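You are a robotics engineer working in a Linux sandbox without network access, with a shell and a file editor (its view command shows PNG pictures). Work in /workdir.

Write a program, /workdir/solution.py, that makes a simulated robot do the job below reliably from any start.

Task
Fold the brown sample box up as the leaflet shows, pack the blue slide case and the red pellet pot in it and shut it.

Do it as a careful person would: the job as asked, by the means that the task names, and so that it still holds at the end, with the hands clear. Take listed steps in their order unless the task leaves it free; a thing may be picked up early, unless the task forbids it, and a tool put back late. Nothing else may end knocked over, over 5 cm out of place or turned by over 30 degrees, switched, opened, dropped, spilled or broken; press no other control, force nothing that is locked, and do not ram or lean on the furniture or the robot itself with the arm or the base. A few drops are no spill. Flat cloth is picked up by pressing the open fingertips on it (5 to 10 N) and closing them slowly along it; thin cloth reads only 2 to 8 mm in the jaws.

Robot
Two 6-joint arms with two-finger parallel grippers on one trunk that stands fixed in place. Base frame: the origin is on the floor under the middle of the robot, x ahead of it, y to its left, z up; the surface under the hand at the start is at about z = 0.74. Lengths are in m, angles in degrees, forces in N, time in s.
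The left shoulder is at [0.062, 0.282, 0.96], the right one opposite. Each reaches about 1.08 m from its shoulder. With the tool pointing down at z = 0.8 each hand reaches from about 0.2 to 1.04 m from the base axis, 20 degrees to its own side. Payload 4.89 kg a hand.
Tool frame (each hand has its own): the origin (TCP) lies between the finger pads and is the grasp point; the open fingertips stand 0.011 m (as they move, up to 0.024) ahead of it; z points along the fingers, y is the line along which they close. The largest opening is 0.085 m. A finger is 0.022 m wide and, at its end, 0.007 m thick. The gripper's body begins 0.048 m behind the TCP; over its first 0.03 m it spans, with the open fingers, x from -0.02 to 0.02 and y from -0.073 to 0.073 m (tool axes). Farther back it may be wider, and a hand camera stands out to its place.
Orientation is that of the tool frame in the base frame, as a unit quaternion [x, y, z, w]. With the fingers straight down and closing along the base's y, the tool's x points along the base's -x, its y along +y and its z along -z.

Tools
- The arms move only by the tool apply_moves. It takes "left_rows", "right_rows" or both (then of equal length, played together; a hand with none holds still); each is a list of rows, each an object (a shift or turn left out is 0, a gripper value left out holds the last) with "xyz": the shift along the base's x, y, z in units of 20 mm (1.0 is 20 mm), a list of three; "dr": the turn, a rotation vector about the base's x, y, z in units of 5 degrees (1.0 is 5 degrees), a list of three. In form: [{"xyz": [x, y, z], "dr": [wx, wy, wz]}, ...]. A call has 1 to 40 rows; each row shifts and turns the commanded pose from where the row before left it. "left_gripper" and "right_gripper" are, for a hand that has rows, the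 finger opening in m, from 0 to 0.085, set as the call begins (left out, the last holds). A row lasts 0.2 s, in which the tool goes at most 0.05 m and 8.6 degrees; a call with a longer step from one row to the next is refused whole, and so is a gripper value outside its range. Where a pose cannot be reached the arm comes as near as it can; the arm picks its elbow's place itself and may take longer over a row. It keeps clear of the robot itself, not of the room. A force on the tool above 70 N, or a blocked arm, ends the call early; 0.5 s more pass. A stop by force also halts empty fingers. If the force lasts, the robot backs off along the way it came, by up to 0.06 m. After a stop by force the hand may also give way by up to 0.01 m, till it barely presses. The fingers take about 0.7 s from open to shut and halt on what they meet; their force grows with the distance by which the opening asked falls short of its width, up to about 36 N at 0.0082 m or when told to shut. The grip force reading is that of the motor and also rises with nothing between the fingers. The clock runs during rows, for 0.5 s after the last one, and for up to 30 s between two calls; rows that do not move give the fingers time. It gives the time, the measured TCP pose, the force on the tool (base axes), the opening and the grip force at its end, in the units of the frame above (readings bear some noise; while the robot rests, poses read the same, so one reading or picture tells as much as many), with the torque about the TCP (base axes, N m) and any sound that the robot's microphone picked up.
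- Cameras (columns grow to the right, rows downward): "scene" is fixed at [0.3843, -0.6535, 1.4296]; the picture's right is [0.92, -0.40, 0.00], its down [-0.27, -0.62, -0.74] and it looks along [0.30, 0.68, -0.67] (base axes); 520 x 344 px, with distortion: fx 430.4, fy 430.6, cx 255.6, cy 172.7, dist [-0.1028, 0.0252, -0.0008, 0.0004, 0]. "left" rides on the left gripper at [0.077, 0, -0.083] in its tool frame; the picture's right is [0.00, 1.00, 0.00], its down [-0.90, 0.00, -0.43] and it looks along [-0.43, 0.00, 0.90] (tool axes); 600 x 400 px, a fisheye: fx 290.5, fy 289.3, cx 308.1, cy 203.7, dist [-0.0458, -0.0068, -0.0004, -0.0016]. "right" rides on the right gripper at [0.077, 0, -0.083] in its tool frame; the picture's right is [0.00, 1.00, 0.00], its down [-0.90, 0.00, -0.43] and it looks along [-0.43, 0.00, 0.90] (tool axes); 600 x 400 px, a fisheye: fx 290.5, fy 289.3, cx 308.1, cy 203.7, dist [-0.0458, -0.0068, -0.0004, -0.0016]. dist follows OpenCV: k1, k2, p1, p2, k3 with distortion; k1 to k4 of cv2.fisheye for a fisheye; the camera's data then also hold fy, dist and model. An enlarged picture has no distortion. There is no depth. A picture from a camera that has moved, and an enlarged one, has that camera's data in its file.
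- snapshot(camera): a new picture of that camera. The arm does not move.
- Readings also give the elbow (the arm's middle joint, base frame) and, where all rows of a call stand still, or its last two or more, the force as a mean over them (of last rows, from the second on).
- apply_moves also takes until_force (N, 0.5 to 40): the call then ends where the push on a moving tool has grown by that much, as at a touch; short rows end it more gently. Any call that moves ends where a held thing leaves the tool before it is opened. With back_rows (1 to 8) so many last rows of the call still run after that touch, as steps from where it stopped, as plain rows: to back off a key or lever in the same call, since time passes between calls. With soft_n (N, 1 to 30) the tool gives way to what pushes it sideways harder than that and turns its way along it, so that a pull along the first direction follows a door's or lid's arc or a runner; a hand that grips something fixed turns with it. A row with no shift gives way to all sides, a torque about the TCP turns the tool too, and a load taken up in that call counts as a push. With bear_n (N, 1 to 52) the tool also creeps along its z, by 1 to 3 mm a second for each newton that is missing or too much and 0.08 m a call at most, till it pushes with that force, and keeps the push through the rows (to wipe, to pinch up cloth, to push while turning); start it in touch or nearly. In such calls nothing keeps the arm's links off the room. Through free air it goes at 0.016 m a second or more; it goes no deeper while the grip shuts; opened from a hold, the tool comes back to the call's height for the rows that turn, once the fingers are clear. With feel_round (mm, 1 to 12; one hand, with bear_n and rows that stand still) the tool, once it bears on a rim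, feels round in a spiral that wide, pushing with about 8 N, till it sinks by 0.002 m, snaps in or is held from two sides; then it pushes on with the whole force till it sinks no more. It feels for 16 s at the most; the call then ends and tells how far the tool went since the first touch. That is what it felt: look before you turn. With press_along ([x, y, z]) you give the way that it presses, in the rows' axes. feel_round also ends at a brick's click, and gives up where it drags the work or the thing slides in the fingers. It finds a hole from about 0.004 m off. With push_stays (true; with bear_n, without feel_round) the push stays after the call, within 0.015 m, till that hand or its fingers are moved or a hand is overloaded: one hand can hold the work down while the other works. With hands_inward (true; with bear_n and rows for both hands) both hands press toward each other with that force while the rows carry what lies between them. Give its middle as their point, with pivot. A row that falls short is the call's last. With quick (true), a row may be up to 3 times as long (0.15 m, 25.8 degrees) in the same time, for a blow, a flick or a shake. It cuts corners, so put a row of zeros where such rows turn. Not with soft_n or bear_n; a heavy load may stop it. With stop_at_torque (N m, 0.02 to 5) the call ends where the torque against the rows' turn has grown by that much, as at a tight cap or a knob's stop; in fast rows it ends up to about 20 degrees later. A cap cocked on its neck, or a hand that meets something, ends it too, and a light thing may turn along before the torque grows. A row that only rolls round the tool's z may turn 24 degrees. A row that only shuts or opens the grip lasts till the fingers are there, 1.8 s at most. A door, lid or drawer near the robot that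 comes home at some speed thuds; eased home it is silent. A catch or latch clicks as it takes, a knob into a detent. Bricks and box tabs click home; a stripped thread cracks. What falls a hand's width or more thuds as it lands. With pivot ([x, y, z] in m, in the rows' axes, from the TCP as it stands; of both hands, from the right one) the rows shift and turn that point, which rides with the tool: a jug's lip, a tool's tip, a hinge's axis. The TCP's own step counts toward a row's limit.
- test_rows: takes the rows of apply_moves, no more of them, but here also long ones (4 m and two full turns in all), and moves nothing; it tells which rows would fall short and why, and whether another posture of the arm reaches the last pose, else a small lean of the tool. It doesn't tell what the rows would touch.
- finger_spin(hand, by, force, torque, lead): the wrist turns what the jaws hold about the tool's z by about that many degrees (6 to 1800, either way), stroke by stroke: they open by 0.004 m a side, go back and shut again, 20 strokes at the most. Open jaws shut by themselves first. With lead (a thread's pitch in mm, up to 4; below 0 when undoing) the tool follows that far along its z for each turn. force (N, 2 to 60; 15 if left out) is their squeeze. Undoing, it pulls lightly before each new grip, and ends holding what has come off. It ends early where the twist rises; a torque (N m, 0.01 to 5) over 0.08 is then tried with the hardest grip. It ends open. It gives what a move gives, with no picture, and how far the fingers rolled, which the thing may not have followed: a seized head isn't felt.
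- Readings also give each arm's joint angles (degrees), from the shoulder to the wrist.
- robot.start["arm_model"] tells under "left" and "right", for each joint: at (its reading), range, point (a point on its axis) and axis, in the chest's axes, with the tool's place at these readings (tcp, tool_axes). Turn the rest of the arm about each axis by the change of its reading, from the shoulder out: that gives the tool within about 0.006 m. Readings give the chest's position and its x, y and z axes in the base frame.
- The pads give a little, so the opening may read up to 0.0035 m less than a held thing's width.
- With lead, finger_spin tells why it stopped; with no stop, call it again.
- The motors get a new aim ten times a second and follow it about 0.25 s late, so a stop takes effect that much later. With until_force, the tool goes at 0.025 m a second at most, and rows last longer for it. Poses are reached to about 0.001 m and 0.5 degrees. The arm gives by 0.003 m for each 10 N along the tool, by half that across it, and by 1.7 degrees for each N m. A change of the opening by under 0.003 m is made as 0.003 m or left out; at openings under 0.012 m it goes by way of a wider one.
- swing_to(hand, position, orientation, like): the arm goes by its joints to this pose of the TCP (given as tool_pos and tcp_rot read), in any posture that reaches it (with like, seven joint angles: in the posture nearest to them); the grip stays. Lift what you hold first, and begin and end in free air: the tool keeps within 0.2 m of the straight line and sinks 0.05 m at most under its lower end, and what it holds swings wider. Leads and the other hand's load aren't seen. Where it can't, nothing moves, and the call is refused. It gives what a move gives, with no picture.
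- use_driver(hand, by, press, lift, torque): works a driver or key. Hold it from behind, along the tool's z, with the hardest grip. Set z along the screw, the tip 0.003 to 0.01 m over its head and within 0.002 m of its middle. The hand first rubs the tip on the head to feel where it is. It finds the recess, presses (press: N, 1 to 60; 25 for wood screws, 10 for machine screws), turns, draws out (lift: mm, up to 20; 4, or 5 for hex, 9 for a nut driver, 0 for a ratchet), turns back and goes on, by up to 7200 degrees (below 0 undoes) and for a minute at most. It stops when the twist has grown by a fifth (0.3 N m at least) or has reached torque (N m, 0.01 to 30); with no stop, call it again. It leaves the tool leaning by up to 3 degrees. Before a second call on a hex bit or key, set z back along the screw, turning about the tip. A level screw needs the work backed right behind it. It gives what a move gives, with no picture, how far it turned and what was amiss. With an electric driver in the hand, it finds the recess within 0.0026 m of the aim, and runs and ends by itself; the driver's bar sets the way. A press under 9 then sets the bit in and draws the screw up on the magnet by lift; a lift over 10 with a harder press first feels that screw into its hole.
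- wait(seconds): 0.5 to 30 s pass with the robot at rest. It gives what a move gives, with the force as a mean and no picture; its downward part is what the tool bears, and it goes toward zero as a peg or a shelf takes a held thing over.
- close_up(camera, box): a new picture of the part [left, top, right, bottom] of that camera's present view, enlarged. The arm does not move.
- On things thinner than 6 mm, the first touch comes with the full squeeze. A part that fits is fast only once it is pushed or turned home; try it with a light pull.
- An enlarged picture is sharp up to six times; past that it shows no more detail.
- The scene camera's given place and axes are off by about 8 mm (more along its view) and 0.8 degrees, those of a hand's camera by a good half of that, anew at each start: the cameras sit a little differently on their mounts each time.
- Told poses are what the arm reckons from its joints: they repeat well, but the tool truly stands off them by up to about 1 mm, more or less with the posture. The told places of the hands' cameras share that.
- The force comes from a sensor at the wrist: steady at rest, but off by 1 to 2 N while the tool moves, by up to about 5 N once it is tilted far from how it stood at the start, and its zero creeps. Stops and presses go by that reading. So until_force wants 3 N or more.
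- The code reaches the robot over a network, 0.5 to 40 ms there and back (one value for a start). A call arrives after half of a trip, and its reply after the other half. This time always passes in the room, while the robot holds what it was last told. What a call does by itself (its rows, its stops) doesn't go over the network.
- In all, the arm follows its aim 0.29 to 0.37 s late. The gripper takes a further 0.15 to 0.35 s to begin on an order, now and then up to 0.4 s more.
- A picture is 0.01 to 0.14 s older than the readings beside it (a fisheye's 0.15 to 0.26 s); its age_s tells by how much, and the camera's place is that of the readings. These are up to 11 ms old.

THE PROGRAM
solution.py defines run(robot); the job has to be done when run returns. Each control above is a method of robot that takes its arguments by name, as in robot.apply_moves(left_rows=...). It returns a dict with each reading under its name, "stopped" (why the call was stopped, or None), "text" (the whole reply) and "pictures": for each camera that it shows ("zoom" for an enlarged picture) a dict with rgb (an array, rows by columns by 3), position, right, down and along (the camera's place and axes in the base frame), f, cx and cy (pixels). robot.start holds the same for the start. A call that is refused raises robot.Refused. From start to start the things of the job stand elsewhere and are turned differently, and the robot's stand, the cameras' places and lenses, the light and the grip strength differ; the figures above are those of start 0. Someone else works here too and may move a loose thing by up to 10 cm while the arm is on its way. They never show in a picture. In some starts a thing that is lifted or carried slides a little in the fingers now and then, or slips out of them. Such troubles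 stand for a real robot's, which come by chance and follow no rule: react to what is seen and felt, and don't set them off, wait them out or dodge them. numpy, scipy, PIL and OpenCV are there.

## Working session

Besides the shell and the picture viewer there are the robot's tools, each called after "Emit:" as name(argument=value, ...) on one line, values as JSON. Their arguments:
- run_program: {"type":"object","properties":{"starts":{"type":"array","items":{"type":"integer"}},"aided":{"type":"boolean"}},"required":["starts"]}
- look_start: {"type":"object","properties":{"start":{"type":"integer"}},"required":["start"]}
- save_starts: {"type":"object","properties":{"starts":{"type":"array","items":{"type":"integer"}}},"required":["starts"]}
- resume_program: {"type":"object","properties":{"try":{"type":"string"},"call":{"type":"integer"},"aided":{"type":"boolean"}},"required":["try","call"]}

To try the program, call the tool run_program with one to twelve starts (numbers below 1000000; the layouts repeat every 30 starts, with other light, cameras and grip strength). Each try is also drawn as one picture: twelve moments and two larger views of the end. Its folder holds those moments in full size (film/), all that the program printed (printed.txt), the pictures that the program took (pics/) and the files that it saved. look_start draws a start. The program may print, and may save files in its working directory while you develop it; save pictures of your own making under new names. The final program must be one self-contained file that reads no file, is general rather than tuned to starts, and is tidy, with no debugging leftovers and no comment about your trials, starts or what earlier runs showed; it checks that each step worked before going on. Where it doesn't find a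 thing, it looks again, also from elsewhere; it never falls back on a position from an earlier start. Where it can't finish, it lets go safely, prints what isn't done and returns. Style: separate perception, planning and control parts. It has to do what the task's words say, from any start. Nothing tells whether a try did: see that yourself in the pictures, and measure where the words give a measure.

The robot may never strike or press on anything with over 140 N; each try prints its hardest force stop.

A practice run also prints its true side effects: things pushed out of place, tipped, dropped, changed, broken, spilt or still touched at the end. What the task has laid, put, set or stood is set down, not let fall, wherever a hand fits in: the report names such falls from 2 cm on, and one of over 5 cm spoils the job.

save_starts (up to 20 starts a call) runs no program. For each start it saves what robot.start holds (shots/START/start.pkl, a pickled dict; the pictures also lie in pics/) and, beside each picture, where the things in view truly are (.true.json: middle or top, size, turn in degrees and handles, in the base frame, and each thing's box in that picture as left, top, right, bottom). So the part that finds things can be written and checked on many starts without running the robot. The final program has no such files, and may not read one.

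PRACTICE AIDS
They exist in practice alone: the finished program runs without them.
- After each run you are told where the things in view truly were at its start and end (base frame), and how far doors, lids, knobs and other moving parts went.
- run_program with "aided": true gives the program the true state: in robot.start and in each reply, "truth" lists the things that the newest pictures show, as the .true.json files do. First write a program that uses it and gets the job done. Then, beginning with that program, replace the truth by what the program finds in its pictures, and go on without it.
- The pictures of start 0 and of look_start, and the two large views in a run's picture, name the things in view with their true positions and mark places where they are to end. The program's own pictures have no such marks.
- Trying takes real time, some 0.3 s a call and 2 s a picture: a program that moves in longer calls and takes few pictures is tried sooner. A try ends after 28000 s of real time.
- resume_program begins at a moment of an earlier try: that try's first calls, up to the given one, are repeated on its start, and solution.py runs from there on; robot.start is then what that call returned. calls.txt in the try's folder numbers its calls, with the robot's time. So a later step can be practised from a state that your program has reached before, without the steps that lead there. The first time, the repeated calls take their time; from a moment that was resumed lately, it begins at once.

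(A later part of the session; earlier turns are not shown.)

```bash
cd /workdir; cat runs/063_start19/log.txt | cut -c1-260 | head -120
```

```text
== 8 pack the slide case and the pellet pot (call 236, 0 s real)
  [239] red pellet pot [ 459.4 -192.2   90. ] true [ 456. -192.   13.] -37.0 0
    [240] r [ 509.  -192.4  130.3] e[-0.4 -0.2  0.1] F[-0.1  0.4 -0.1] w85.3
  [241] red pellet pot [ 457.3 -192.2   63.4] true [ 456. -192.   13.] -37.0 0
  [244] blue slide case [ 492.6 -124.7  157.6] true [ 490. -125.   13.] -23.0 0
    [245] r [ 542.3 -124.4  130.6] e[-0.3  0.3  0.4] F[ 0.5 -0.1 -0.4] w85.3
  [246] blue slide case [ 491.5 -125.7  157.6] true [ 490. -125.   13.] -23.0 0
    [247] r [ 491.8 -126.2   64.1] e[ 0.3 -0.5 -0.3] F[-0.1 -0.3  0.2] w54.4
  [248] stopped: stopped in row 11 (right hand): the force on the tool changed by as much as was asked; the commanded pose now lies on the row's line, as far along as 
    [248] r [ 492.2 -125.6   23. ] e[0. 0. 0.] F[0.3 0.2 0. ] w54.4
Trying again: the fingers met something on the way to the blue slide case
    [249] r [ 491.7 -125.9  113.3] e[-0.5 -0.3  0.3] F[ 0.  -0.5 -0.6] w54.4
[252] look [521.5  97.5   0.2] err [ 1.7 -1.7  0.2] tilt 0 | BW 33 | true LS 90 RS 89 FW 89 BW 34 FLAP 60 LW 89 RW 86 IW 89 WT 90 LFE 90 RFE 90
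    [253] r [ 507.6 -191.7  130.3] e[0.2 0.5 0.1] F[-0.5  0.   0.5] w85.3
  [254] red pellet pot [ 457.4 -192.3   90. ] true [ 456. -192.   13.] -37.0 0
    [255] r [ 541.7 -125.7  129.6] e[ 0.2 -0.  -0.6] F[0.1 0.2 0.1] w85.3
  [256] blue slide case [ 465.7 -143.5  156.6] true [ 465. -142.   13.] -23.0 0
    [257] r [ 457.3 -192.3   69.2] e[-0.1  0.   0.7] F[ 0.4  0.1 -0.2] w71.1
    [258] r [ 457.7 -192.1   14.8] e[ 0.4  0.2 -0.7] F[ 0.   0.3 -0.4] w71.1
    [259] r [ 457.7 -192.1    9.9] e[ 0.3  0.2 -0.5] F[ 0.2  0.  -0.2] w49.0
    [260] r [492.6 100.4  57.3] e[ 1.2  0.9 -0.6] F[-0.3 -0.2 -0.4] w49.0
    [261] r [490.8  99.2  22.5] e[-0.8 -0.3  0.1] F[-0.2  0.3 -0.2] w49.0
  [262] stopped: stopped in row 10 (right hand): the force on the tool changed by as much as was asked; the commanded pose now lies on the row's line, as far along as 
    [262] r [491.2  99.4   9.1] e[0. 0. 0.] F[ 0.3 -0.2  0.9] w49.0
    [263] r [491.2  99.4  12. ] e[0. 0. 0.] F[ 0.2 -0.7  0.3] w63.2
    [264] r [490.2  98.6 102.1] e[-0.4 -0.2  0.1] F[-0.4  0.1 -0.3] w63.2
[267] look [521.7  97.6   0.3] err [ 1.8 -1.6  0.3] tilt 0 | BW 33 | true LS 90 RS 89 FW 89 BW 34 FLAP 60 LW 89 RW 86 IW 89 WT 90 LFE 90 RFE 90
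    [268] r [540.4  98.5 129.8] e[-1.1 -0.9 -0.4] F[ 0.1  0.3 -0.5] w85.3
  [269] red pellet pot [492.1  99.7 180. ] true [490. 100.  12.] -87.0 0
    [270] r [ 515.9 -143.   130.3] e[0.2 0.5 0.1] F[0.3 0.4 0. ] w85.3
  [271] blue slide case [ 466.7 -143.   157.2] true [ 465. -142.   13.] -23.0 0
    [272] r [ 466.8 -143.1   64.7] e[ 0.1 -0.   0.4] F[-0.2  0.3 -0.2] w54.1
    [273] r [ 466.8 -142.8   10.3] e[ 0.1  0.1 -1. ] F[ 0.7  0.1 -0.4] w54.1
    [274] r [ 466.6 -142.8    7.4] e[-0.1  0.1 -0.8] F[ 0.4 -0.1 -0.3] w32.0
    [275] r [557.   99.4  54.8] e[ 0.4 -0.5 -0.9] F[-0.5 -0.2 -1.1] w32.0
    [276] r [556.  100.   20.9] e[-0.6  0.1  0.7] F[-0.1  0.1 -0.7] w32.0
  [277] stopped: stopped in row 10 (right hand): the force on the tool changed by as much as was asked; the commanded pose now lies on the row's line, as far along as 
    [277] r [556.3 100.2   6.6] e[0. 0. 0.] F[-0.3  0.6  0.5] w32.0
    [278] r [556.3 100.1   8.3] e[ 0.  -0.1  0. ] F[-0.5  0.4 -0.2] w45.9
    [279] r [555.3 100.4  98.4] e[-0.6  0.6  0.1] F[-0.4  0.  -0.1] w45.9
[282] look [521.4  97.6   0.2] err [ 1.5 -1.6  0.2] tilt 0 | BW 33 | true LS 90 RS 89 FW 89 BW 34 FLAP 60 LW 89 RW 86 IW 89 WT 90 LFE 90 RFE 90
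    [283] r [541.5  99.9 129.8] e[-0.6  0.2 -0.1] F[-0.2  0.5  0.5] w84.7
  [284] red pellet pot [491.8  99.1 180. ] true [490. 100.  12.] -87.0 0
    [285] r [606.7  99.8 130.1] e[0.1 0.  0.2] F[-0.3  0.3  0.2] w84.7
  [286] blue slide case [557.7 102.1  91.2] true [556. 102.  12.] -90.0 0
== 9 shut the lid (call 286, 107 s real)
[289] look [521.3  97.4   0.2] err [ 1.5 -1.8  0.2] tilt 0 | BW 33 | true LS 90 RS 89 FW 89 BW 34 FLAP 60 LW 89 RW 86 IW 89 WT 90 LFE 90 RFE 90
    [290] l [ -0.1 246.7  67.8] e[-0.1 -0.   0.2] F[0.3 0.1 0.5] w0.0 r [ -0.8 -56.6  69.7] e[-0.6  0.4  0.8] F[-0.5  0.3 -0.4] w0.0
    [291] r [  0.2 -57.3  54.4] e[ 0.  -0.3 -0.7] F[-0.2 -0.7  0. ] w0.0
    [292] r [  0.3 -57.3  47.7] e[ 0.2 -0.2  1.7] F[-1.3 -0.6  3.9] w0.0
    [293] r [  0.2 -57.1  47. ] e[ 0.1 -0.1  5.8] F[-2.7 -1.3 11.5] w0.0
    [294] r [  0.1 -57.   46.5] e[ 0.  -0.1  7.7] F[-3.2 -0.8 17.1] w0.0
    [295] l [-0.4 38.3 78.5] e[-0.6  0.4  0.7] F[0.4 0.2 3.3] w0.0
    [296] l [-0.8 43.6 89.8] e[-0.8  0.2  0.3] F[0.6 0.9 0.7] w85.3
    [297] l [-0.1 35.7 60.8] e[-0.1  0.5  0.3] F[-0.2  2.8  1.1] w85.7
    [298] r [  0.7 -98.6  64.9] e[ 0.6 -0.4  0.5] F[ 0.2  0.1 -0.2] w0.0
    [299] l [ 0.1 29.8 52. ] e[0.1 0.  0.4] F[-0.3  0.8  2.2] w85.3
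    [300] r [  0.4 -53.7  55. ] e[ 0.3 -1.   0.6] F[ 0.5 -4.2  1.6] w0.0
    [301] l [ 0.3 27.7 47.8] e[0.3 0.1 2. ] F[-0.4  3.2  4.8] w85.7 r [ -0.2 -58.1  54.5] e[-0.2  0.2  0.2] F[ 0.1 -2.2 -1.5] w0.0
    [302] r [   0.1 -132.8   90. ] e[-0.   0.4  0.6] F[ 0.   0.  -0.2] w0.0
    [303] l [ 0.5 25.4 38.4] e[ 0.5 -0.7  1.3] F[0.5 0.9 3.4] w85.3
    [304] l [-0.4 28.8 45.1] e[-0.4 -0.3 -0. ] F[-0.4 -0.7  0.4] w85.3
    [305] l [ -0.4 195.8 107.2] e[-0.4 -0.3  0.1] F[-1.1 -0.5  0.6] w85.3
[308] look [521.1  94.8   0.6] err [ 1.  -1.6  0.6] tilt 0 | BW 87 LID 91 FLAP 87 | true FW 89 BW 88 LID 93 FLAP 86 LW 89 RW 87 IW 89 WT 90 LBE 89 RBE 90 LFE 90 RFE 90
The box is folded, packed and shut.
END FW 89 BW 88 LID 93 FLAP 86 LW 89 RW 87 IW 89 WT 90 LBE 89 RBE 90 LFE 90 RFE 90
```

View /workdir/runs/063_start19/film.png

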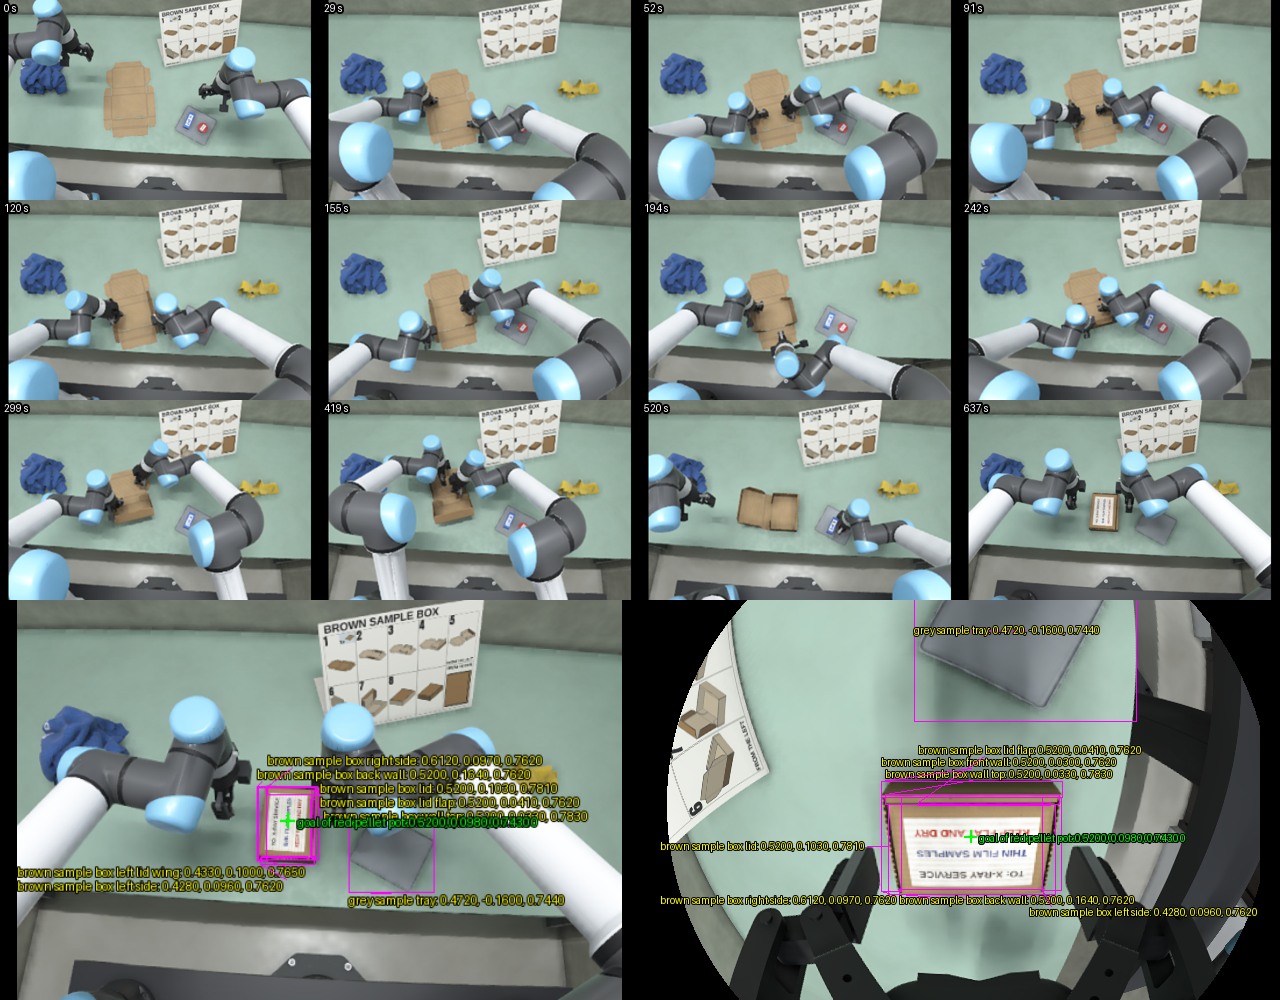

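```bash
cd /workdir; cat src/a_geometry.py src/b_perception.py
```

```text
"""Fold the sample box as its leaflet shows, pack the slide case and the pellet pot, and shut it.

Lengths are in mm, angles in degrees, forces in N. The table frame is the robot's base frame
lowered onto the table top. The box frame has its origin under the middle of the box's floor,
x to the box's right and y toward the lid.

Parts: geometry, perception, planning, control, and the job that ties them together.
"""
import re
from dataclasses import dataclass, field, replace
from itertools import product

import cv2
import numpy as np
from scipy.optimize import least_squares
from scipy.spatial.transform import Rotation

# ======================================================================================
# Geometry
# ======================================================================================

X, Y, Z = np.eye(3)
TABLE = np.array([0.0, 0.0, 0.74])                 # table top in the base frame, m
HANDS = ("left", "right")
OTHER = {"left": "right", "right": "left"}
SIDE = {"left": -1, "right": 1}                    # sign of x in the box frame


class Failure(Exception):
    """A step could not be completed."""


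def vec(*values):
    return np.array(values, float)


def unit(v):
    return v / np.linalg.norm(v, axis=-1, keepdims=True)


def sin(angle):
    return np.sin(np.radians(angle))


def cos(angle):
    return np.cos(np.radians(angle))


def wrap(angle):
    return (angle + 180) % 360 - 180


def rotation(rotvec):
    return cv2.Rodrigues(np.radians(np.asarray(rotvec, float)))[0]


def rotvec_of(matrix):
    return np.degrees(Rotation.from_matrix(matrix).as_rotvec())


class Pose:
    """A rigid transform."""

    def __init__(self, p=(0, 0, 0), R=np.eye(3)):
        self.p, self.R = np.asarray(p, float), R

    @staticmethod
    def turn(axis, angle, about):
        R = rotation(axis * angle)
        return Pose(about - R @ about, R)

    @staticmethod
    def on_table(x, y, yaw):
        return Pose((x, y, 0), rotation(Z * yaw))

    def __matmul__(self, other):
        return Pose(self.p + self.R @ other.p, self.R @ other.R)

    def __add__(self, shift):
        return Pose(self.p + shift, self.R)

    def inverse(self):
        return Pose(-self.p @ self.R, self.R.T)

    def apply(self, points):
        return points @ self.R.T + self.p


def rectangle(x0, x1, y0, y1):
    return [(x0, y0), (x1, y0), (x1, y1), (x0, y1)]


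def cutting_pattern():
    """The blank's convex panels, parents first: parent, point on the crease, its axis, outline."""
    panels = {
        "floor": (None, (0, 0), X, rectangle(-91.5, 91.5, -66.5, 66.5)),
        "front wall": ("floor", (0, -66.5), -X, rectangle(-93, 93, -107.5, -66.5)),
        "wall top": ("front wall", (0, -107.5), -X, rectangle(-89.5, 89.5, -114.4, -107.5)),
        "inner wall": ("wall top", (0, -114.4), -X,
                       [(-89.5, -114.4), (89.5, -114.4), (86, -153.5), (-86, -153.5)]),
        "back wall": ("floor", (0, 66.5), X, rectangle(-91.5, 91.5, 66.5, 107.8)),
        "lid": ("back wall", (0, 107.8), X, rectangle(-88, 88, 107.8, 230.6)),
        "flap": ("lid", (0, 230.6), X, [(-82, 230.6), (82, 230.6), (70, 263.5), (-70, 263.5)]),
    }
    for side, s in SIDE.items():
        for name, parent, (x, y), axis, outline in (
            ("tab", "inner wall", (0, -153.5), -X, rectangle(34, 67, -156.5, -153.5)),
            ("side", "floor", (91.5, 0), -s * Y, rectangle(91.5, 133, -63.5, 63.5)),
            ("front ear", side + " side", (0, -63.2), -X,
             [(94.5, -63.2), (131, -63.2), (131, -96), (121, -116), (94.5, -116)]),
            ("back ear", side + " side", (0, 63.2), X,
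             [(94.5, 63.2), (131, 63.2), (131, 92), (121, 111.5), (94.5, 111.5)]),
            ("wing", "lid", (87, 0), -s * Y,
             [(87, 114), (95, 115.5), (100, 119), (111, 133.5), (120, 151), (120, 211), (87, 224)]),
        ):
            panels[f"{side} {name}"] = (parent, (s * x, y), axis, [(s * a, b) for a, b in outline])
    return panels


CARD = 3.0                                         # thickness of the board
PANELS = cutting_pattern()
BLANK_MIDDLE = vec(0, 53, 0)
BACK_CREASE = vec(0, 66.5, CARD / 2)
WALL = 41.3                                        # from a wall's lower crease to its upper one


def along_outline(outline, spacing):
    """Evenly spaced points on a polygon's sides, and the direction of the side at each."""
    corners = np.array([(x, y, 0.0) for x, y in outline])
    points, directions = [], []
    for a, b in zip(corners, np.roll(corners, -1, axis=0)):
        count = max(1, int(np.linalg.norm(b - a) / spacing))
        points += [a + (b - a) * (i + 0.5) / count for i in range(count)]
        directions += [unit(b - a)] * count
    return np.array(points), np.array(directions)


@dataclass(frozen=True)
class Box:
    """Where the box lies and how far its creases are bent."""
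    x: float
    y: float
    yaw: float
    angles: dict = field(default_factory=dict)
    lid_down: bool = False                         # lying on its back wall and lid, the tray raised

    @property
    def frame(self):
        return Pose.on_table(self.x, self.y, self.yaw)

    @property
    def can_rock(self):
        """With its back wall half up, the box lies on either side of the back crease."""
        return 10 < self.angles.get("back wall", 0) < 70

    def bent(self, angles):
        return replace(self, angles={**self.angles, **angles})

    def panel_frames(self):
        frames = {None: self.frame}
        if self.lid_down:
            frames[None] = self.frame @ Pose.turn(X, -self.angles["back wall"], BACK_CREASE)
        for name, (parent, crease, axis, _) in PANELS.items():
            frames[name] = frames[parent]
            if name in self.angles:
                frames[name] = frames[name] @ Pose.turn(axis, self.angles[name], vec(*crease, CARD / 2))
        return [frames[name] for name in PANELS]


@dataclass(frozen=True)
class Item:
    name: str
    colour: str
    length: float
    width: float
    height: float
    berth: float                                   # x of its place in the box

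    @property
    def is_round(self):
        return self.length == self.width

    def outline(self, place):
        """Points round the item, lying at the place (x, y, heading of its long side)."""
        points, _ = along_outline(rectangle(-self.length / 2, self.length / 2, -self.width / 2, self.width / 2), 4)
        return Pose.on_table(*place).apply(unit(points) * self.width / 2 if self.is_round else points)


ITEMS = (Item("blue slide case", "blue", 84, 32, 18, 35), Item("red pellet pot", "red", 49, 49, 18, -30))


# ======================================================================================
# Perception
# ======================================================================================

CARD_TINT = vec(0.28, -0.18)                       # log(R/G), log(B/G) of the board less the table's
MAP_HEIGHT = CARD / 2                              # pictures are laid onto this level
WORK_AREA = ((150, -620), (1050, 780))             # corners of the table area that is surveyed


def rim_samples():
    """Points round every panel: panel number, place and direction, once for each way of facing."""
    parts = [along_outline(outline, 5) for _, _, _, outline in PANELS.values()]
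    index = np.concatenate([np.full(len(points), i) for i, (points, _) in enumerate(parts)])
    points, directions = (np.vstack(column) for column in zip(*parts))
    return np.tile(index, 2), np.vstack([points, points]), np.vstack([directions, -directions])


RIM_PANEL, RIM_POINT, RIM_DIRECTION = rim_samples()
PRISMS = [np.array([(x, y, z) for x, y in outline for z in (0, CARD)]) for _, _, _, outline in PANELS.values()]


def place_points(frames, panel, points):
    R, p = np.array([f.R for f in frames]), np.array([f.p for f in frames])
    return np.einsum("nij,nj->ni", R[panel], points) + p[panel]


def cast(eye, points, height=MAP_HEIGHT):
    """Where the rays from the eye through the points meet a level."""
    rays = points - eye
    return (eye + rays * (height - eye[2]) / np.minimum(rays[..., 2:], -1.0))[..., :2]


class Camera:
    """What is learnt about a hand camera: the error of its mount and its colour of the table."""

    def __init__(self):
        self.mount = np.zeros(6)
        self.table_tint = None


class Picture:
    """A hand camera's picture."""

    def __init__(self, camera, data):
        self.camera, self.data = camera, data
        self.rgb = cv2.GaussianBlur(data["rgb"].astype(np.float32), (0, 0), 0.7)
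        axes = np.array([data["right"], data["down"], data["along"]], float).T
        self.told = Pose((np.array(data["position"]) - TABLE) * 1000, Rotation.from_matrix(axes).as_matrix())

    def pose(self, mount=None):
        mount = self.camera.mount if mount is None else mount
        return self.told @ Pose(mount[:3], rotation(mount[3:]))

    def colours_at(self, points):
        """Colours at a grid of places in the table frame; black outside the picture."""
        x, y, z = np.moveaxis(self.pose().inverse().apply(points), -1, 0)
        radius = np.hypot(x, y) + 1e-9
        angle = np.arctan2(radius, z)
        scale = angle * np.polyval([*self.data["dist"][::-1], 1], angle ** 2) / radius
        u = np.where(angle < 1.0, self.data["cx"] + self.data["f"] * x * scale, -9)
        v = self.data["cy"] + self.data["fy"] * y * scale
        return cv2.remap(self.rgb, u.astype(np.float32), v.astype(np.float32), cv2.INTER_LINEAR)


def tint_of(rgb):
    return np.log((rgb[..., ::2] + 2) / (rgb[..., 1:2] + 2))


def level_grid(low, high, cell):
    x, y = np.meshgrid(*(np.arange(a, b, cell) for a, b in zip(low, high)))
    return np.dstack([x, y, np.full(x.shape, MAP_HEIGHT)])


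def learn_table_tint(picture):
    """The table has the commonest greenish tint ahead of the robot."""
    rgb = picture.colours_at(level_grid((430, -450), (780, 550), 3))
    tints = tint_of(rgb[rgb[..., 1] > 50])
    tints = tints[tints[:, 0] < 0.04]
    if len(tints) < 500:
        raise Failure("the table is not in view")
    counts, a, b = np.histogram2d(*tints.T, bins=100, range=[(-0.5, 0.5)] * 2)
    row, column = np.unravel_index(cv2.GaussianBlur(counts, (0, 0), 1.5).argmax(), counts.shape)
    near = np.linalg.norm(tints - vec(a[row], b[column]), axis=1) < 0.05
    picture.camera.table_tint = np.median(tints[near], axis=0)


class Map:
    """A picture laid onto the table and sorted by colour. Columns run along x, rows along y."""

    def __init__(self, picture, low, high, cell=1.0):
        self.picture, self.low, self.cell = picture, vec(*low), cell
        self.eye = picture.pose().p
        rgb = picture.colours_at(level_grid(low, high, cell))
        tint = tint_of(rgb) - picture.camera.table_tint
        lit = rgb.max(axis=2)
        off_line = np.abs(tint @ unit(vec(-CARD_TINT[1], CARD_TINT[0])))
        self.brown = (tint @ CARD_TINT / (CARD_TINT @ CARD_TINT)).astype(np.float32)
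        self.seen = lit > 0
        self.table = (np.abs(self.brown) < 0.3) & (off_line < 0.065) & (lit > 45)
        self.card = (self.brown > 0.65) & (off_line < 0.04 + 0.1 * self.brown) & (lit > 30)
        self.red = (tint[..., 0] > 0.33) & (tint[..., 1] > -0.1 * tint[..., 0]) & (lit > 60)
        self.blue = (tint[..., 1] > 0.2) & (tint[..., 1] - tint[..., 0] > 0.2) & (lit > 60)
        self.evidence = self.card.astype(np.float32) - self.table

    @staticmethod
    def around(picture, middle, half, cell=1.0):
        return Map(picture, np.round(middle[:2]) - half, np.round(middle[:2]) + half, cell)

    def pixels(self, places):
        return ((places - self.low) / self.cell).astype(np.float32)

    def read(self, layer, places):
        """A layer's values at a 2-D array of places."""
        u, v = np.moveaxis(self.pixels(places), -1, 0)
        return cv2.remap(layer.astype(np.float32), u, v, cv2.INTER_LINEAR)

    def silhouette(self, box):
        mask = np.zeros(self.seen.shape, np.uint8)
        for frame, prism in zip(box.panel_frames(), PRISMS):
            corners = np.round(self.pixels(cast(self.eye, frame.apply(prism))) * 8).astype(np.int32)
            cv2.fillConvexPoly(mask, cv2.convexHull(corners), 1, shift=3)
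        return mask

    def rim(self, box):
        """The model's points that lie on its silhouette: panel, point, place here, outward normal."""
        frames = box.panel_frames()
        under, over, ahead = (cast(self.eye, place_points(frames, RIM_PANEL, RIM_POINT + offset))
                              for offset in (0, CARD * Z, RIM_DIRECTION))
        normal = unit((ahead - under)[:, ::-1] * (1, -1) + 1e-9)
        upper = (((over - under) * normal).sum(axis=1) > 0)[:, None]
        place = np.where(upper, over, under)
        beyond = place[:, None] + normal[:, None] * vec(1.8, 4, 7)[:, None]
        keep = self.read(self.silhouette(box), beyond).max(axis=1) < 0.3
        keep &= np.linalg.norm(ahead - under, axis=1) > 0.4
        return RIM_PANEL[keep], (RIM_POINT + upper * CARD * Z)[keep], place[keep], normal[keep]

    def match_edges(self, box, span):
        """For the silhouette's points, the nearest change from board to table within the span."""
        panel, point, place, normal = self.rim(box)
        offsets = np.arange(-span - 4, span + 4.1, 0.5)
        line = place[:, None] + normal[:, None] * offsets[:, None]
        brown, card, table = (self.read(layer, line) for layer in (self.brown, self.card, self.table))
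        k = np.arange(8, len(offsets) - 9)
        edge = (brown[:, k] >= 0.5) & (brown[:, k + 1] < 0.5) & (card[:, k - 5] > 0.5)
        edge &= (table[:, k + 6] > 0.5) & (table[:, k + 9] > 0.5)
        found = np.flatnonzero(edge.any(axis=1))
        best = k[np.where(edge, np.abs(offsets[k]), np.inf).argmin(axis=1)][found]
        inner, outer = brown[found, best], brown[found, best + 1]
        shift = offsets[best] + 0.5 * (inner - 0.5) / (inner - outer)
        seen = np.c_[place[found] + normal[found] * shift[:, None], np.full(len(found), MAP_HEIGHT)]
        return Edges(self.picture, panel[found], point[found], normal[found], self.picture.pose().inverse().apply(seen))

    def contradictions(self, box):
        """How many of the silhouette's points have table inside them or board outside."""
        _, _, place, normal = self.rim(box)
        inside, outside = (place[:, None] + normal[:, None] * d for d in (-4, 5))
        wrong = self.read(self.table & (self.silhouette(box) > 0), inside) > 0.9
        return int((wrong | (self.read(self.card, outside) > 0.9)).sum())


@dataclass
class Edges:
    """Points of the model, each paired with a ray (camera frame) along which an edge was seen."""
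    picture: Picture
    panel: np.ndarray
    point: np.ndarray
    normal: np.ndarray
    ray: np.ndarray

    def misses(self, frames, mount=None):
        camera = self.picture.pose(mount)
        model = cast(camera.p, place_points(frames, self.panel, self.point))
        return ((model - cast(camera.p, camera.apply(self.ray))) * self.normal).sum(axis=1)


def search_box(maps, box, yaws):
    """Slides the box's silhouette, at each yaw, over maps that share one grid."""
    best_score, best = -np.inf, box
    band = np.ones((int(24 / maps[0].cell) | 1,) * 2, np.uint8)
    pad = int(330 / maps[0].cell)
    for yaw in yaws:
        middle = box.frame.apply(BLANK_MIDDLE)
        x, y, _ = middle - rotation(Z * yaw) @ BLANK_MIDDLE
        trial, score = replace(box, x=x, y=y, yaw=yaw), 0
        for view in maps:
            shape = view.silhouette(trial)
            template = 2.0 * shape - cv2.dilate(shape, band)
            left, top, width, height = cv2.boundingRect(cv2.dilate(shape, band))
            template = template[top:top + height, left:left + width].astype(np.float32)
            fit = cv2.matchTemplate(np.pad(view.evidence, pad + len(shape)), template, cv2.TM_CCORR)
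            row, column = top + len(shape), left + len(shape)
            score = score + fit[row:row + 2 * pad, column:column + 2 * pad]
        row, column = np.unravel_index(score.argmax(), score.shape)
        if score.max() > best_score:
            best_score = score.max()
            best = replace(trial, x=x + (column - pad) * maps[0].cell, y=y + (row - pad) * maps[0].cell)
    return best


def scan_crease(maps, box, name):
    """The crease's angle that covers the most board and the least table; ties go to the expected."""
    expected = box.angles.get(name, 0)

    def agreement(angle):
        covered = sum((view.evidence * view.silhouette(box.bent({name: angle}))).sum() * view.cell ** 2 for view in maps)
        return covered - 2 * abs(angle - expected)
    return box.bent({name: max(expected + np.arange(-(expected // 6) * 6, 120 - expected, 6), key=agreement)})


def refine_box(maps, box, creases, spans=(12, 6, 3, 3)):
    """Fits the pose and the named creases to the edges seen."""
    def posed(values):
        return replace(box, x=values[0], y=values[1], yaw=values[2]).bent(dict(zip(creases, values[3:])))

    def misses(values):
        frames = posed(values).panel_frames()
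        return np.concatenate([e.misses(frames) for e in edges] + [(values - start) / 10])

    values = start = vec(box.x, box.y, box.yaw, *(box.angles.get(name, 0) for name in creases))
    for span in spans:
        edges = [view.match_edges(posed(values), span) for view in maps]
        values = least_squares(misses, values, loss="cauchy", f_scale=span / 3, xtol=1e-5, ftol=1e-4).x
    return posed(values)


def support(maps, box):
    """How much of the silhouette is confirmed; 0 unless it is seen both ways and hardly contradicted."""
    normals = np.vstack([view.match_edges(box, 2).normal for view in maps])
    weakest = np.linalg.eigvalsh(normals.T @ normals)[0]
    return max(0, len(normals) - 10 * sum(view.contradictions(box) for view in maps)) * (weakest > 10)


def fit_box(pictures, box, creases, searching):
    """The best fit that can be reached from a guess, and its support."""
    if searching:
        coarse = [Map.around(picture, box.frame.apply(BLANK_MIDDLE), 440, 4) for picture in pictures]
        box = search_box(coarse, box, box.yaw + np.arange(-48, 49, 4))
    maps = [Map.around(picture, box.frame.apply(BLANK_MIDDLE), 330) for picture in pictures]
    box = refine_box(maps, box, (), (12, 6))
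    for name in creases:
        box = scan_crease(maps, box, name)
    box = refine_box(maps, box, creases, (8, 4, 3))
    return box, support(maps, box)


def locate_box(pictures, outcomes, creases):
    """The box, fitted from the first of the expected outcomes that the pictures bear out, or None."""
    for searching, expected in product((False, True), outcomes):
        guesses, measured = [expected], creases
        if expected.can_rock:
            guesses.append(replace(expected, lid_down=not expected.lid_down))
            measured = list(dict.fromkeys(["back wall", *creases]))
        box, score = max((fit_box(pictures, guess, measured, searching) for guess in guesses), key=lambda fit: fit[1])
        if score > 0:
            return box
    return None


def find_blank(pictures):
    """The flat blank, anywhere on the table, or None."""
    coarse = [Map(picture, *WORK_AREA, 5) for picture in pictures]
    rough = search_box(coarse, Box(540, 130, -90), np.arange(-270, 90, 6))
    maps = [Map.around(picture, rough.frame.apply(BLANK_MIDDLE), 330) for picture in pictures]
    box = refine_box(maps, rough, (), (20, 12, 8))
    edges = sum(len(view.match_edges(box, 10).panel) for view in maps)
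    return box if edges > 80 else None


def calibrate(pictures, box):
    """Fits the cameras' mounts and the blank's pose to views from differently turned hands."""
    cameras = list({id(p.camera): p.camera for p in pictures}.values())

    def misses(values):
        frames = Box(*values[:3]).panel_frames()
        mounts = values[3:].reshape(-1, 6)
        seen = [e.misses(frames, mounts[cameras.index(e.picture.camera)]) for e in edges]
        return np.concatenate(seen + [(mounts / vec(8, 8, 8, 1, 1, 1)).ravel()])

    values = np.concatenate([vec(box.x, box.y, box.yaw)] + [camera.mount for camera in cameras])
    for span in (20, 12, 6, 3, 3):
        maps = [Map.around(picture, box.frame.apply(BLANK_MIDDLE), 300) for picture in pictures]
        edges = [view.match_edges(box, span) for view in maps]
        values = least_squares(misses, values, loss="cauchy", f_scale=span / 3, x_scale="jac", ftol=1e-5).x
        box = Box(*values[:3])
        for camera, mount in zip(cameras, values[3:].reshape(-1, 6)):
            camera.mount = mount
    return box if all(support([view], box) for view in maps) else None


def find_item(picture, item, low, high):
    """Middle (x, y) and heading of the long side of the patch that has the item's colour and size."""
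    view = Map(picture, low, high)
    shrink = (view.eye[2] - CARD - item.height / 2) / (view.eye[2] - MAP_HEIGHT)
    coloured = cv2.morphologyEx(getattr(view, item.colour).astype(np.uint8), cv2.MORPH_OPEN, np.ones((3, 3)))
    count, patches = cv2.connectedComponents(cv2.dilate(coloured, np.ones((15, 15))))
    best_misfit, best = 20, None
    for patch in range(1, count):
        pixels = np.argwhere((patches == patch) & (coloured > 0))[:, ::-1]
        outline = view.eye[:2] + (pixels + view.low - view.eye[:2]) * shrink
        middle, (a, b), angle = cv2.minAreaRect(outline.astype(np.float32))
        heading = angle if a > b else angle + 90
        smear = (middle - view.eye[:2]) * item.height / view.eye[2]
        spread = np.abs(smear @ rotation(Z * heading)[:2, :2])
        misfit = np.abs(vec(max(a, b), min(a, b)) - spread - (item.length, item.width)).sum()
        if misfit < best_misfit:
            best_misfit, best = misfit, vec(*middle, heading)
    return best


class Room:
    """The table's front edge, and how far each place is from whatever else stands on the table."""
    CELL = 5.0

    def __init__(self, pictures, box):
        maps = [Map(picture, *WORK_AREA, self.CELL) for picture in pictures]
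        table = np.any([view.table for view in maps], axis=0).astype(np.uint8)
        table = cv2.morphologyEx(table, cv2.MORPH_OPEN, np.ones((2, 2)))
        x, y, _ = np.moveaxis(level_grid(*WORK_AREA, self.CELL), -1, 0)
        rows = table[(y[:, 0] > -200) & (y[:, 0] < 450)]
        self.edge = float(x[0, (rows.mean(axis=0) > 0.3).argmax()])
        free = table | cv2.dilate(maps[0].silhouette(box), np.ones((5, 5))) | (x < self.edge + 15)
        free = cv2.morphologyEx(free.astype(np.uint8), cv2.MORPH_CLOSE, np.ones((3, 3)))
        self.distance = (cv2.distanceTransform(free, cv2.DIST_L2, 5)
                         - cv2.distanceTransform(1 - free, cv2.DIST_L2, 5)) * self.CELL

    def clearance(self, points):
        """The least distance of the points (last but one axis) from an obstacle; below 0 inside one."""
        cell = np.round((points[..., :2] - WORK_AREA[0]) / self.CELL).astype(int)
        column, row = np.moveaxis(np.clip(cell, 0, np.array(self.distance.shape[::-1]) - 1), -1, 0)
        return self.distance[row, column].min(axis=-1)
```

```bash
cd /workdir; cat src/c_planning.py
```

```text
# ======================================================================================
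# Planning: tool poses
# ======================================================================================

OPEN = 85.0                                        # widest opening of the fingers
TRAVEL_HEIGHT = 150.0                              # of the fingertips, between two places of work
CLEAR_HEIGHT = 62.0                                # below which they may meet the walls
CARRY_HEIGHT = 56.5                                # at which a held item just passes over the walls
FINGER_ROOM, AMPLE_ROOM = 15.0, 26.0               # needed and wished for beside an item


def reach(width):
    """How far the fingertips stand ahead of the TCP at this opening."""
    return 23.7 - 57.15 * (1 - np.sqrt(1 - (width / 114.3 - 0.106) ** 2))


def fingertips(point, along, camera, width=0):
    """The tool pose with the fingertips' middle at the point and the camera on the given side."""
    x = unit(camera - along * (camera @ along))
    return Pose(point - along * reach(width), np.column_stack([x, np.cross(along, x), along]))


def leaning(toward, angle):
    """Direction of fingers whose hand leans over toward a side."""
    return -(Z * cos(angle) + toward * sin(angle))


def rising(angle):
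    """The box's y axis, raised about its x axis."""
    return vec(0, cos(angle), sin(angle))


def camera_side(heading):
    """Heading 0 has the camera toward the robot; the wrist turns almost half round either way."""
    return rotation(Z * heading) @ -X


def heading_and_lean(R):
    axis = np.cross(-Z, R[:, 2])
    lean = unit(axis + 1e-12) * np.degrees(np.arctan2(np.linalg.norm(axis), -R[2, 2]))
    x, y, _ = rotation(-lean) @ R[:, 0]
    return np.degrees(np.arctan2(-y, -x)), lean


def flight(start, goal, height):
    """Up, across and down (table frame), without turning the wrist through the end of its range."""
    (heading0, lean0), (heading1, lean1) = heading_and_lean(start.R), heading_and_lean(goal.R)
    high0, high1 = (vec(*pose.p[:2], max(pose.p[2], height + reach(0))) for pose in (start, goal))
    across = []
    for t in np.linspace(0, 1, 5):
        upright = fingertips(Z, -Z, camera_side(heading0 + t * (heading1 - heading0))).R
        across.append(Pose(high0 + t * (high1 - high0), rotation(lean0 + t * (lean1 - lean0)) @ upright))
    return across + [goal]


def views_of(middle, heading=90, height=210, apart=110):
    """Both hands over a place, each on its own side, with their cameras turned outward."""
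    return {hand: fingertips(vec(middle[0], middle[1] - s * apart, height), -Z, camera_side(s * heading), OPEN)
            for hand, s in SIDE.items()}


SURVEY_VIEWS = views_of((430, 0), heading=0, height=350, apart=220)
PARKED = views_of((450, 50), heading=0, height=280, apart=350)


@dataclass(frozen=True)
class Hinge:
    """A crease of a panel that lies flat, worked by the inner face of the outer finger."""
    point: np.ndarray
    outward: np.ndarray
    length: float
    camera: np.ndarray

    def direction(self, angle):
        return self.outward * cos(angle) + Z * sin(angle)

    def at(self, radius, angle, offset=0):
        return self.point + radius * self.direction(angle) + offset * self.direction(angle + 90)

    def pad(self, point, slant, width):
        """The outer fingertip at the point; slant 90 is upright, less leans outward."""
        return fingertips(point + self.direction(slant + 90) * width / 2, -self.direction(slant), self.camera, width)

    def push(self, angle, width):
        """The outer finger behind the panel, bending it to the angle."""
        slant = np.interp(angle, (60, 77, 130, 145), (65, 82, 82, 88))
        edge = self.at(self.length, angle, -CARD / 2)
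        return self.pad(edge - 10 * self.direction(max(angle, slant)), slant, width)


@dataclass(frozen=True)
class Fold:
    """How a flat panel is creased. Card springs back, so it is bent well past its resting angle."""
    hand: str
    hinge: Hinge
    held_at: np.ndarray
    held_from: np.ndarray
    hold_force: float
    edge_force: float
    overbend: float
    rests_at: float
    at_least: float


def plan_folds():
    folds = {"flap": Fold("left", Hinge(vec(-15, 230.6, CARD / 2), Y, 33, -X),
                          vec(15, 128, CARD), X, 35, 19, 136, 61, 50)}
    for hand, s in SIDE.items():
        folds[hand + " side"] = Fold(hand, Hinge(vec(s * 91.5, 0, CARD / 2), s * X, 41.5, -Y),
                                     vec(-s * 50, 0, CARD), -s * X, 30, 15, 140, 68, 48)
        folds[hand + " wing"] = Fold(hand, Hinge(vec(s * 87, 180, CARD / 2), s * X, 33, -Y),
                                     vec(-s * 45, 170, CARD), -s * X, 30, 16, 187, 90, 81)
    return folds


FOLDS = plan_folds()
EAR_OVERBEND, EAR_REST, BACK_WALL_REST = 140, 81, 35
TRAY_ANGLES = {"left side": 89, "right side": 89, "left front ear": 90, "right front ear": 90,
               "front wall": 89, "wall top": 86, "inner wall": 93}
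LID_SHUT = {"back wall": 88, "lid": 92, "flap": 87}
LID_SPRUNG = {"back wall": 48, "lid": 45, "flap": FOLDS["flap"].rests_at}
LID_OPEN = {"back wall": BACK_WALL_REST, "lid": 0, "flap": FOLDS["flap"].rests_at}
FRONT_CREASES = ("front wall", "wall top", "inner wall", "left side", "right side")


def holding_down(fold, above, slope=0):
    """Shut fingers over the held place, leaning away from the working hand; a lid may stand at a slope."""
    place = Pose.turn(X, slope, BACK_CREASE).apply(fold.held_at)
    return fingertips(place + Z * (above + 4.6 + 6.5 * np.tan(np.radians(slope))), leaning(fold.held_from, 25), fold.held_from)


def ear_push(hand, end, side_angle, angle):
    """Upright shut fingers behind the front (end -1) or back (end 1) ear of the hand's side wall."""
    side = FOLDS[hand + " side"].hinge
    slope = side_angle + np.interp(angle, (60, 120, 180), (8, 0, -5))
    along, inward = end * Y, side.direction(slope + 90)
    x, y, _ = (side.at(20, slope) + along * (63.2 + 33 * cos(angle) + 9.5 * sin(angle))
               + inward * (33 * sin(angle) - 9.5 * cos(angle)))
    return fingertips(vec(x, y, 12), -Z, side.outward)


FRONT = Hinge(vec(20, -66.5, CARD / 2), -Y, 87, X)
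FRONT_RAISING = [FRONT.pad(FRONT.at(radius, angle), 65, 50) for radius, angle in
                 ((79, 8), (77, 18), (74, 30), (71, 45), (68, 60), (68, 75), (70, 90))]
FRONT_ROLLING = [FRONT.pad(vec(35, -60, 44) + 32 * rising(angle), slant, 50) for angle, slant in
                 ((90, 70), (70, 78), (50, 86), (32, 94), (16, 100))]


def straddle(outer, inner):
    """The left hand's pose and opening with its fingertips (y, z) on both sides of the front wall."""
    a, b = vec(-45, *outer), vec(-45, *inner)
    width = np.linalg.norm(b - a)
    return fingertips((a + b) / 2, np.cross((b - a) / width, X), -X, width), width


FRONT_TUCKING = [straddle(*tips) for tips in (
    ((-72, 27), (-31, 50)), ((-70, 24), (-28, 42)), ((-69, 20), (-27, 31)), ((-68.5, 14), (-29, 20)),
    ((-68, 9), (-33, 12)), ((-68, 7), (-39, 7)), ((-68, 6), (-46, 6)), ((-68, 6), (-58, 6)))]


def on_wall_top(above, angle=90):
    """The right hand's shut fingers over the top of the front wall, which stands at this angle."""
    return Pose.turn(X, 90 - angle, FRONT.point) @ fingertips(vec(30, -61, 49 + above), leaning(X, 25), X)


def side_grip(hand, y, z, lean=0):
    """A grip on the hand's side wall, leaning toward the front."""
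    return fingertips(vec(SIDE[hand] * 91.5, y, z), leaning(-Y, lean), -Y)


def lid_push(wall, slope, radius):
    """Shut fingers on the lid's outer face, with the back wall and the lid at these slopes."""
    lean = np.interp(slope, (47, 68, 90, 112, 122, 142, 148), (45, 42, 38, 30, 25, 25, 20))
    normal = rising(slope - 90)
    point = BACK_CREASE + WALL * rising(wall) + radius * rising(slope) + normal * CARD / 2
    return touching(point, normal, lean)


def lid_span(slope):
    """Wide open fingers: one on the lid, the other behind the back wall so that the box cannot slide."""
    behind = vec(0, 68.5, 34)
    toward_crease = BACK_CREASE + Z * WALL + rising(slope - 90) * CARD / 2 - behind
    ahead = toward_crease @ rising(slope)
    across = toward_crease + rising(slope) * (np.sqrt(OPEN ** 2 + ahead ** 2 - toward_crease @ toward_crease) - ahead)
    return fingertips(behind + across / 2, np.cross(X, across / OPEN), -X, OPEN)


def touching(point, normal, lean):
    """Shut fingers, leaning toward the lid's side, that just touch a face."""
    up, across = rising(90 - lean), rising(-lean)
    proud = max(half * abs(normal @ across) - back * (normal @ up) for half, back in ((6.5, 0), (13, 6.7)))
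    return fingertips(point + normal * proud, -up, -X)


def flap_push(y, z):
    """Shut fingers that come from the front, with their upper edge at (y, z)."""
    return fingertips(vec(0, y - 3.25, z - 5.6), leaning(-Y, 60), -X)


def items_inside(box, places):
    """The items that lie between the walls, with their places in the box frame."""
    local = {item: (*box.frame.inverse().apply(vec(x, y, 0))[:2], heading - box.yaw)
             for item, (x, y, heading) in places.items()}
    return {item: place for item, place in local.items()
            if (np.abs(item.outline(place)[:, :2] - (0, 3)) < (94, 66)).all()}


def free_berth(item, packed):
    """A place in the box with room for the item and the fingers beside those packed, or None."""
    taken = np.vstack([np.empty((0, 3))] + [other.outline(place) for other, place in packed.items()])
    needed = (item.length / 2 + 4, item.width / 2 + 20)
    for x in sorted(range(-60, 61, 5), key=lambda x: abs(x - item.berth)):
        place = (x, 2, 0 if item.is_round else 90)
        if not (np.abs(Pose.on_table(*place).inverse().apply(taken)[:, :2]) < needed).all(axis=1).any():
            return place
    return None


def finger_room(item, place, obstacles):
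    """How wide the free strips are in which the fingers come down beside an item."""
    along, across, _ = np.abs(Pose.on_table(*place).inverse().apply(obstacles)).T
    return min(across[along < 16].min(initial=np.inf) - item.width / 2, AMPLE_ROOM)


def choose_move(box, places, turn):
    """The item to move next, where it is gripped, the room for the fingers there, and its goal.

    The first item is taken that has room enough; a round one is best gripped at the heading turn.
    An item that lies in the box and leaves no berth for the other is moved first."""
    packed = items_inside(box, places)
    loose = [item for item in ITEMS if item not in packed]
    if not all(free_berth(item, packed) for item in loose):
        loose, packed = list(packed), {}
    grips = []
    for item in loose:
        x, y, heading = places[item]
        others = [other.outline(place) for other, place in places.items() if other != item]
        obstacles = np.vstack([box.frame.apply(along_outline(PANELS["floor"][3], 4)[0]), *others])
        headings = sorted(range(-90, 90, 10), key=lambda h: abs(h - turn)) if item.is_round else [heading]
        grips += [(item, (x, y, h), finger_room(item, (x, y, h), obstacles)) for h in headings]
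    item, origin, room = max(grips, key=lambda grip: grip[2])
    x, y, heading = free_berth(item, packed)
    return item, origin, room, (*box.frame.apply(vec(x, y, 0))[:2], box.yaw + heading)


def item_grip(x, y, heading, height):
    """Upright fingers that close across an item whose long side has this heading."""
    return fingertips(vec(x, y, height), -Z, camera_side(wrap(2 * heading) / 2), 40)


# ======================================================================================
# Planning: where the box is worked on and how it gets there
# ======================================================================================

@dataclass(frozen=True)
class Stage:
    """What a stage of the work asks of the box's place."""
    best: tuple                                    # x, y, yaw at which both arms work best
    half_outline: tuple                            # of the area that the box and the hands need
    wrists: tuple                                  # the left and right wrists' most awkward places

    @property
    def outline(self):
        mirrored = [(-x, y) for x, y in reversed(self.half_outline)]
        return along_outline([*self.half_outline, *mirrored], 20)[0]


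TRAY_STAGE = Stage((495, 150, -72), ((110, -160), (170, -40), (170, 40), (122, 215), (72, 266)),
                   ((-60, -170), (170, 110)))
LID_STAGE = Stage((485, 150, -72), ((100, -70), (100, 90), (165, 150), (165, 210), (70, 315)),
                  ((-91, -130), (237, 180)))
PACKING_STAGE = Stage((520, 100, 0), ((110, -90), (110, 265)), ((0, 440), (35, 0)))
ARM_FEET = vec((60, 420), (60, -420))
WRIST_RANGE = (290, 815)                           # from an arm's foot, seen from above
FLOOR_CORNERS = np.array([(x, y, 0) for x, y in PANELS["floor"][3]])
BLANK_OUTLINE = along_outline(cv2.convexHull(np.vstack(PRISMS)[:, :2].astype(np.float32))[:, 0], 20)[0]
DRAG_POINTS = np.array([(s * x, y, CARD) for s in (-1, 1) for x, y in ((103, 190), (112, -88), (112, 88))]
                       + [(0, 245, CARD), (0, -130, CARD)])


def placed(poses, points):
    """The points of the box frame for each of many poses (x, y, yaw)."""
    x, y, yaw = (poses[..., k, None] for k in range(3))
    return np.stack([x + points[:, 0] * cos(yaw) - points[:, 1] * sin(yaw),
                     y + points[:, 0] * sin(yaw) + points[:, 1] * cos(yaw)], axis=-1)


def awkwardness(room, poses, outline, margin):
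    """By how much the outline comes too near to other things, or the floor to the table's edge."""
    overhang = room.edge + 15 - placed(poses, FLOOR_CORNERS)[..., 0].min(axis=-1)
    return np.maximum(0, margin - room.clearance(placed(poses, outline))) + np.maximum(0, overhang)


def drawback(room, stage, poses):
    """How ill the poses suit a stage."""
    radii = np.linalg.norm(placed(poses, vec(*stage.wrists)) - ARM_FEET, axis=-1)
    strain = np.abs(radii - np.clip(radii, *WRIST_RANGE)).sum(axis=-1)
    offsets = poses - stage.best
    return (np.hypot(offsets[..., 0] / 60, offsets[..., 1] / 70) ** 2 + (wrap(offsets[..., 2]) / 15) ** 2
            + (strain + awkwardness(room, poses, stage.outline, 25)) / 3)


def choose_spot(room, stage):
    spots = vec(*stage.best) + list(product(range(-120, 121, 10), range(-100, 161, 10), range(-24, 25, 6)))
    return spots[drawback(room, stage, spots).argmin()]


def is_good_enough(room, stage, box, spot):
    pose = vec(box.x, box.y, box.yaw)
    near = np.hypot(*(pose - spot)[:2]) < 8 and abs(wrap(box.yaw - spot[2])) < 3
    return near or drawback(room, stage, pose) < drawback(room, stage, spot) + 0.5


def choose_route(room, box, spot, outline):
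    """Poses (x, y, yaw) from the box to the spot, swerving as far as the surroundings require."""
    start = vec(box.x, box.y, spot[2] + wrap(box.yaw - spot[2]))
    t = np.linspace(0, 1, 21)[:, None]
    pivot = (outline.min(axis=0) + outline.max(axis=0))[None] / 2
    ends = placed(np.array([start, spot]), pivot)[:, 0]
    yaws = start[2] + (spot[2] - start[2]) * t
    places = ends[0] + (ends[1] - ends[0]) * t - placed(np.c_[0 * t, 0 * t, yaws], pivot)[:, 0]
    swerves = np.array(list(product(range(-120, 121, 20), range(-120, 121, 20), (0,))))
    routes = np.c_[places, yaws] + swerves[:, None] * np.sin(np.pi * t)
    cost = awkwardness(room, routes, outline, 20).mean(axis=1) + np.linalg.norm(swerves, axis=1) / 40
    return routes[cost.argmin()]


def choose_stroke(room, route):
    """The next stretch of a route for the flat blank, and the point on which each hand presses."""
    stroke = route[np.abs(route[:, 2] - route[0, 2]) <= 50]
    tracks = placed(stroke, DRAG_POINTS)
    astray = np.maximum(0, room.edge + 20 - tracks[..., 0]) + np.maximum(0, tracks[..., 0] - 700)
    penalty = 5 * astray.max(axis=0)

    def merit(pair):
        apart = tracks[:, pair[0]] - tracks[:, pair[1]]
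        return min(apart[:, 1].min(), 220) + np.linalg.norm(apart[0]) - penalty[list(pair)].sum()
    best = max(product(range(len(DRAG_POINTS)), repeat=2), key=merit)
    return stroke, dict(zip(HANDS, DRAG_POINTS[list(best)]))
```

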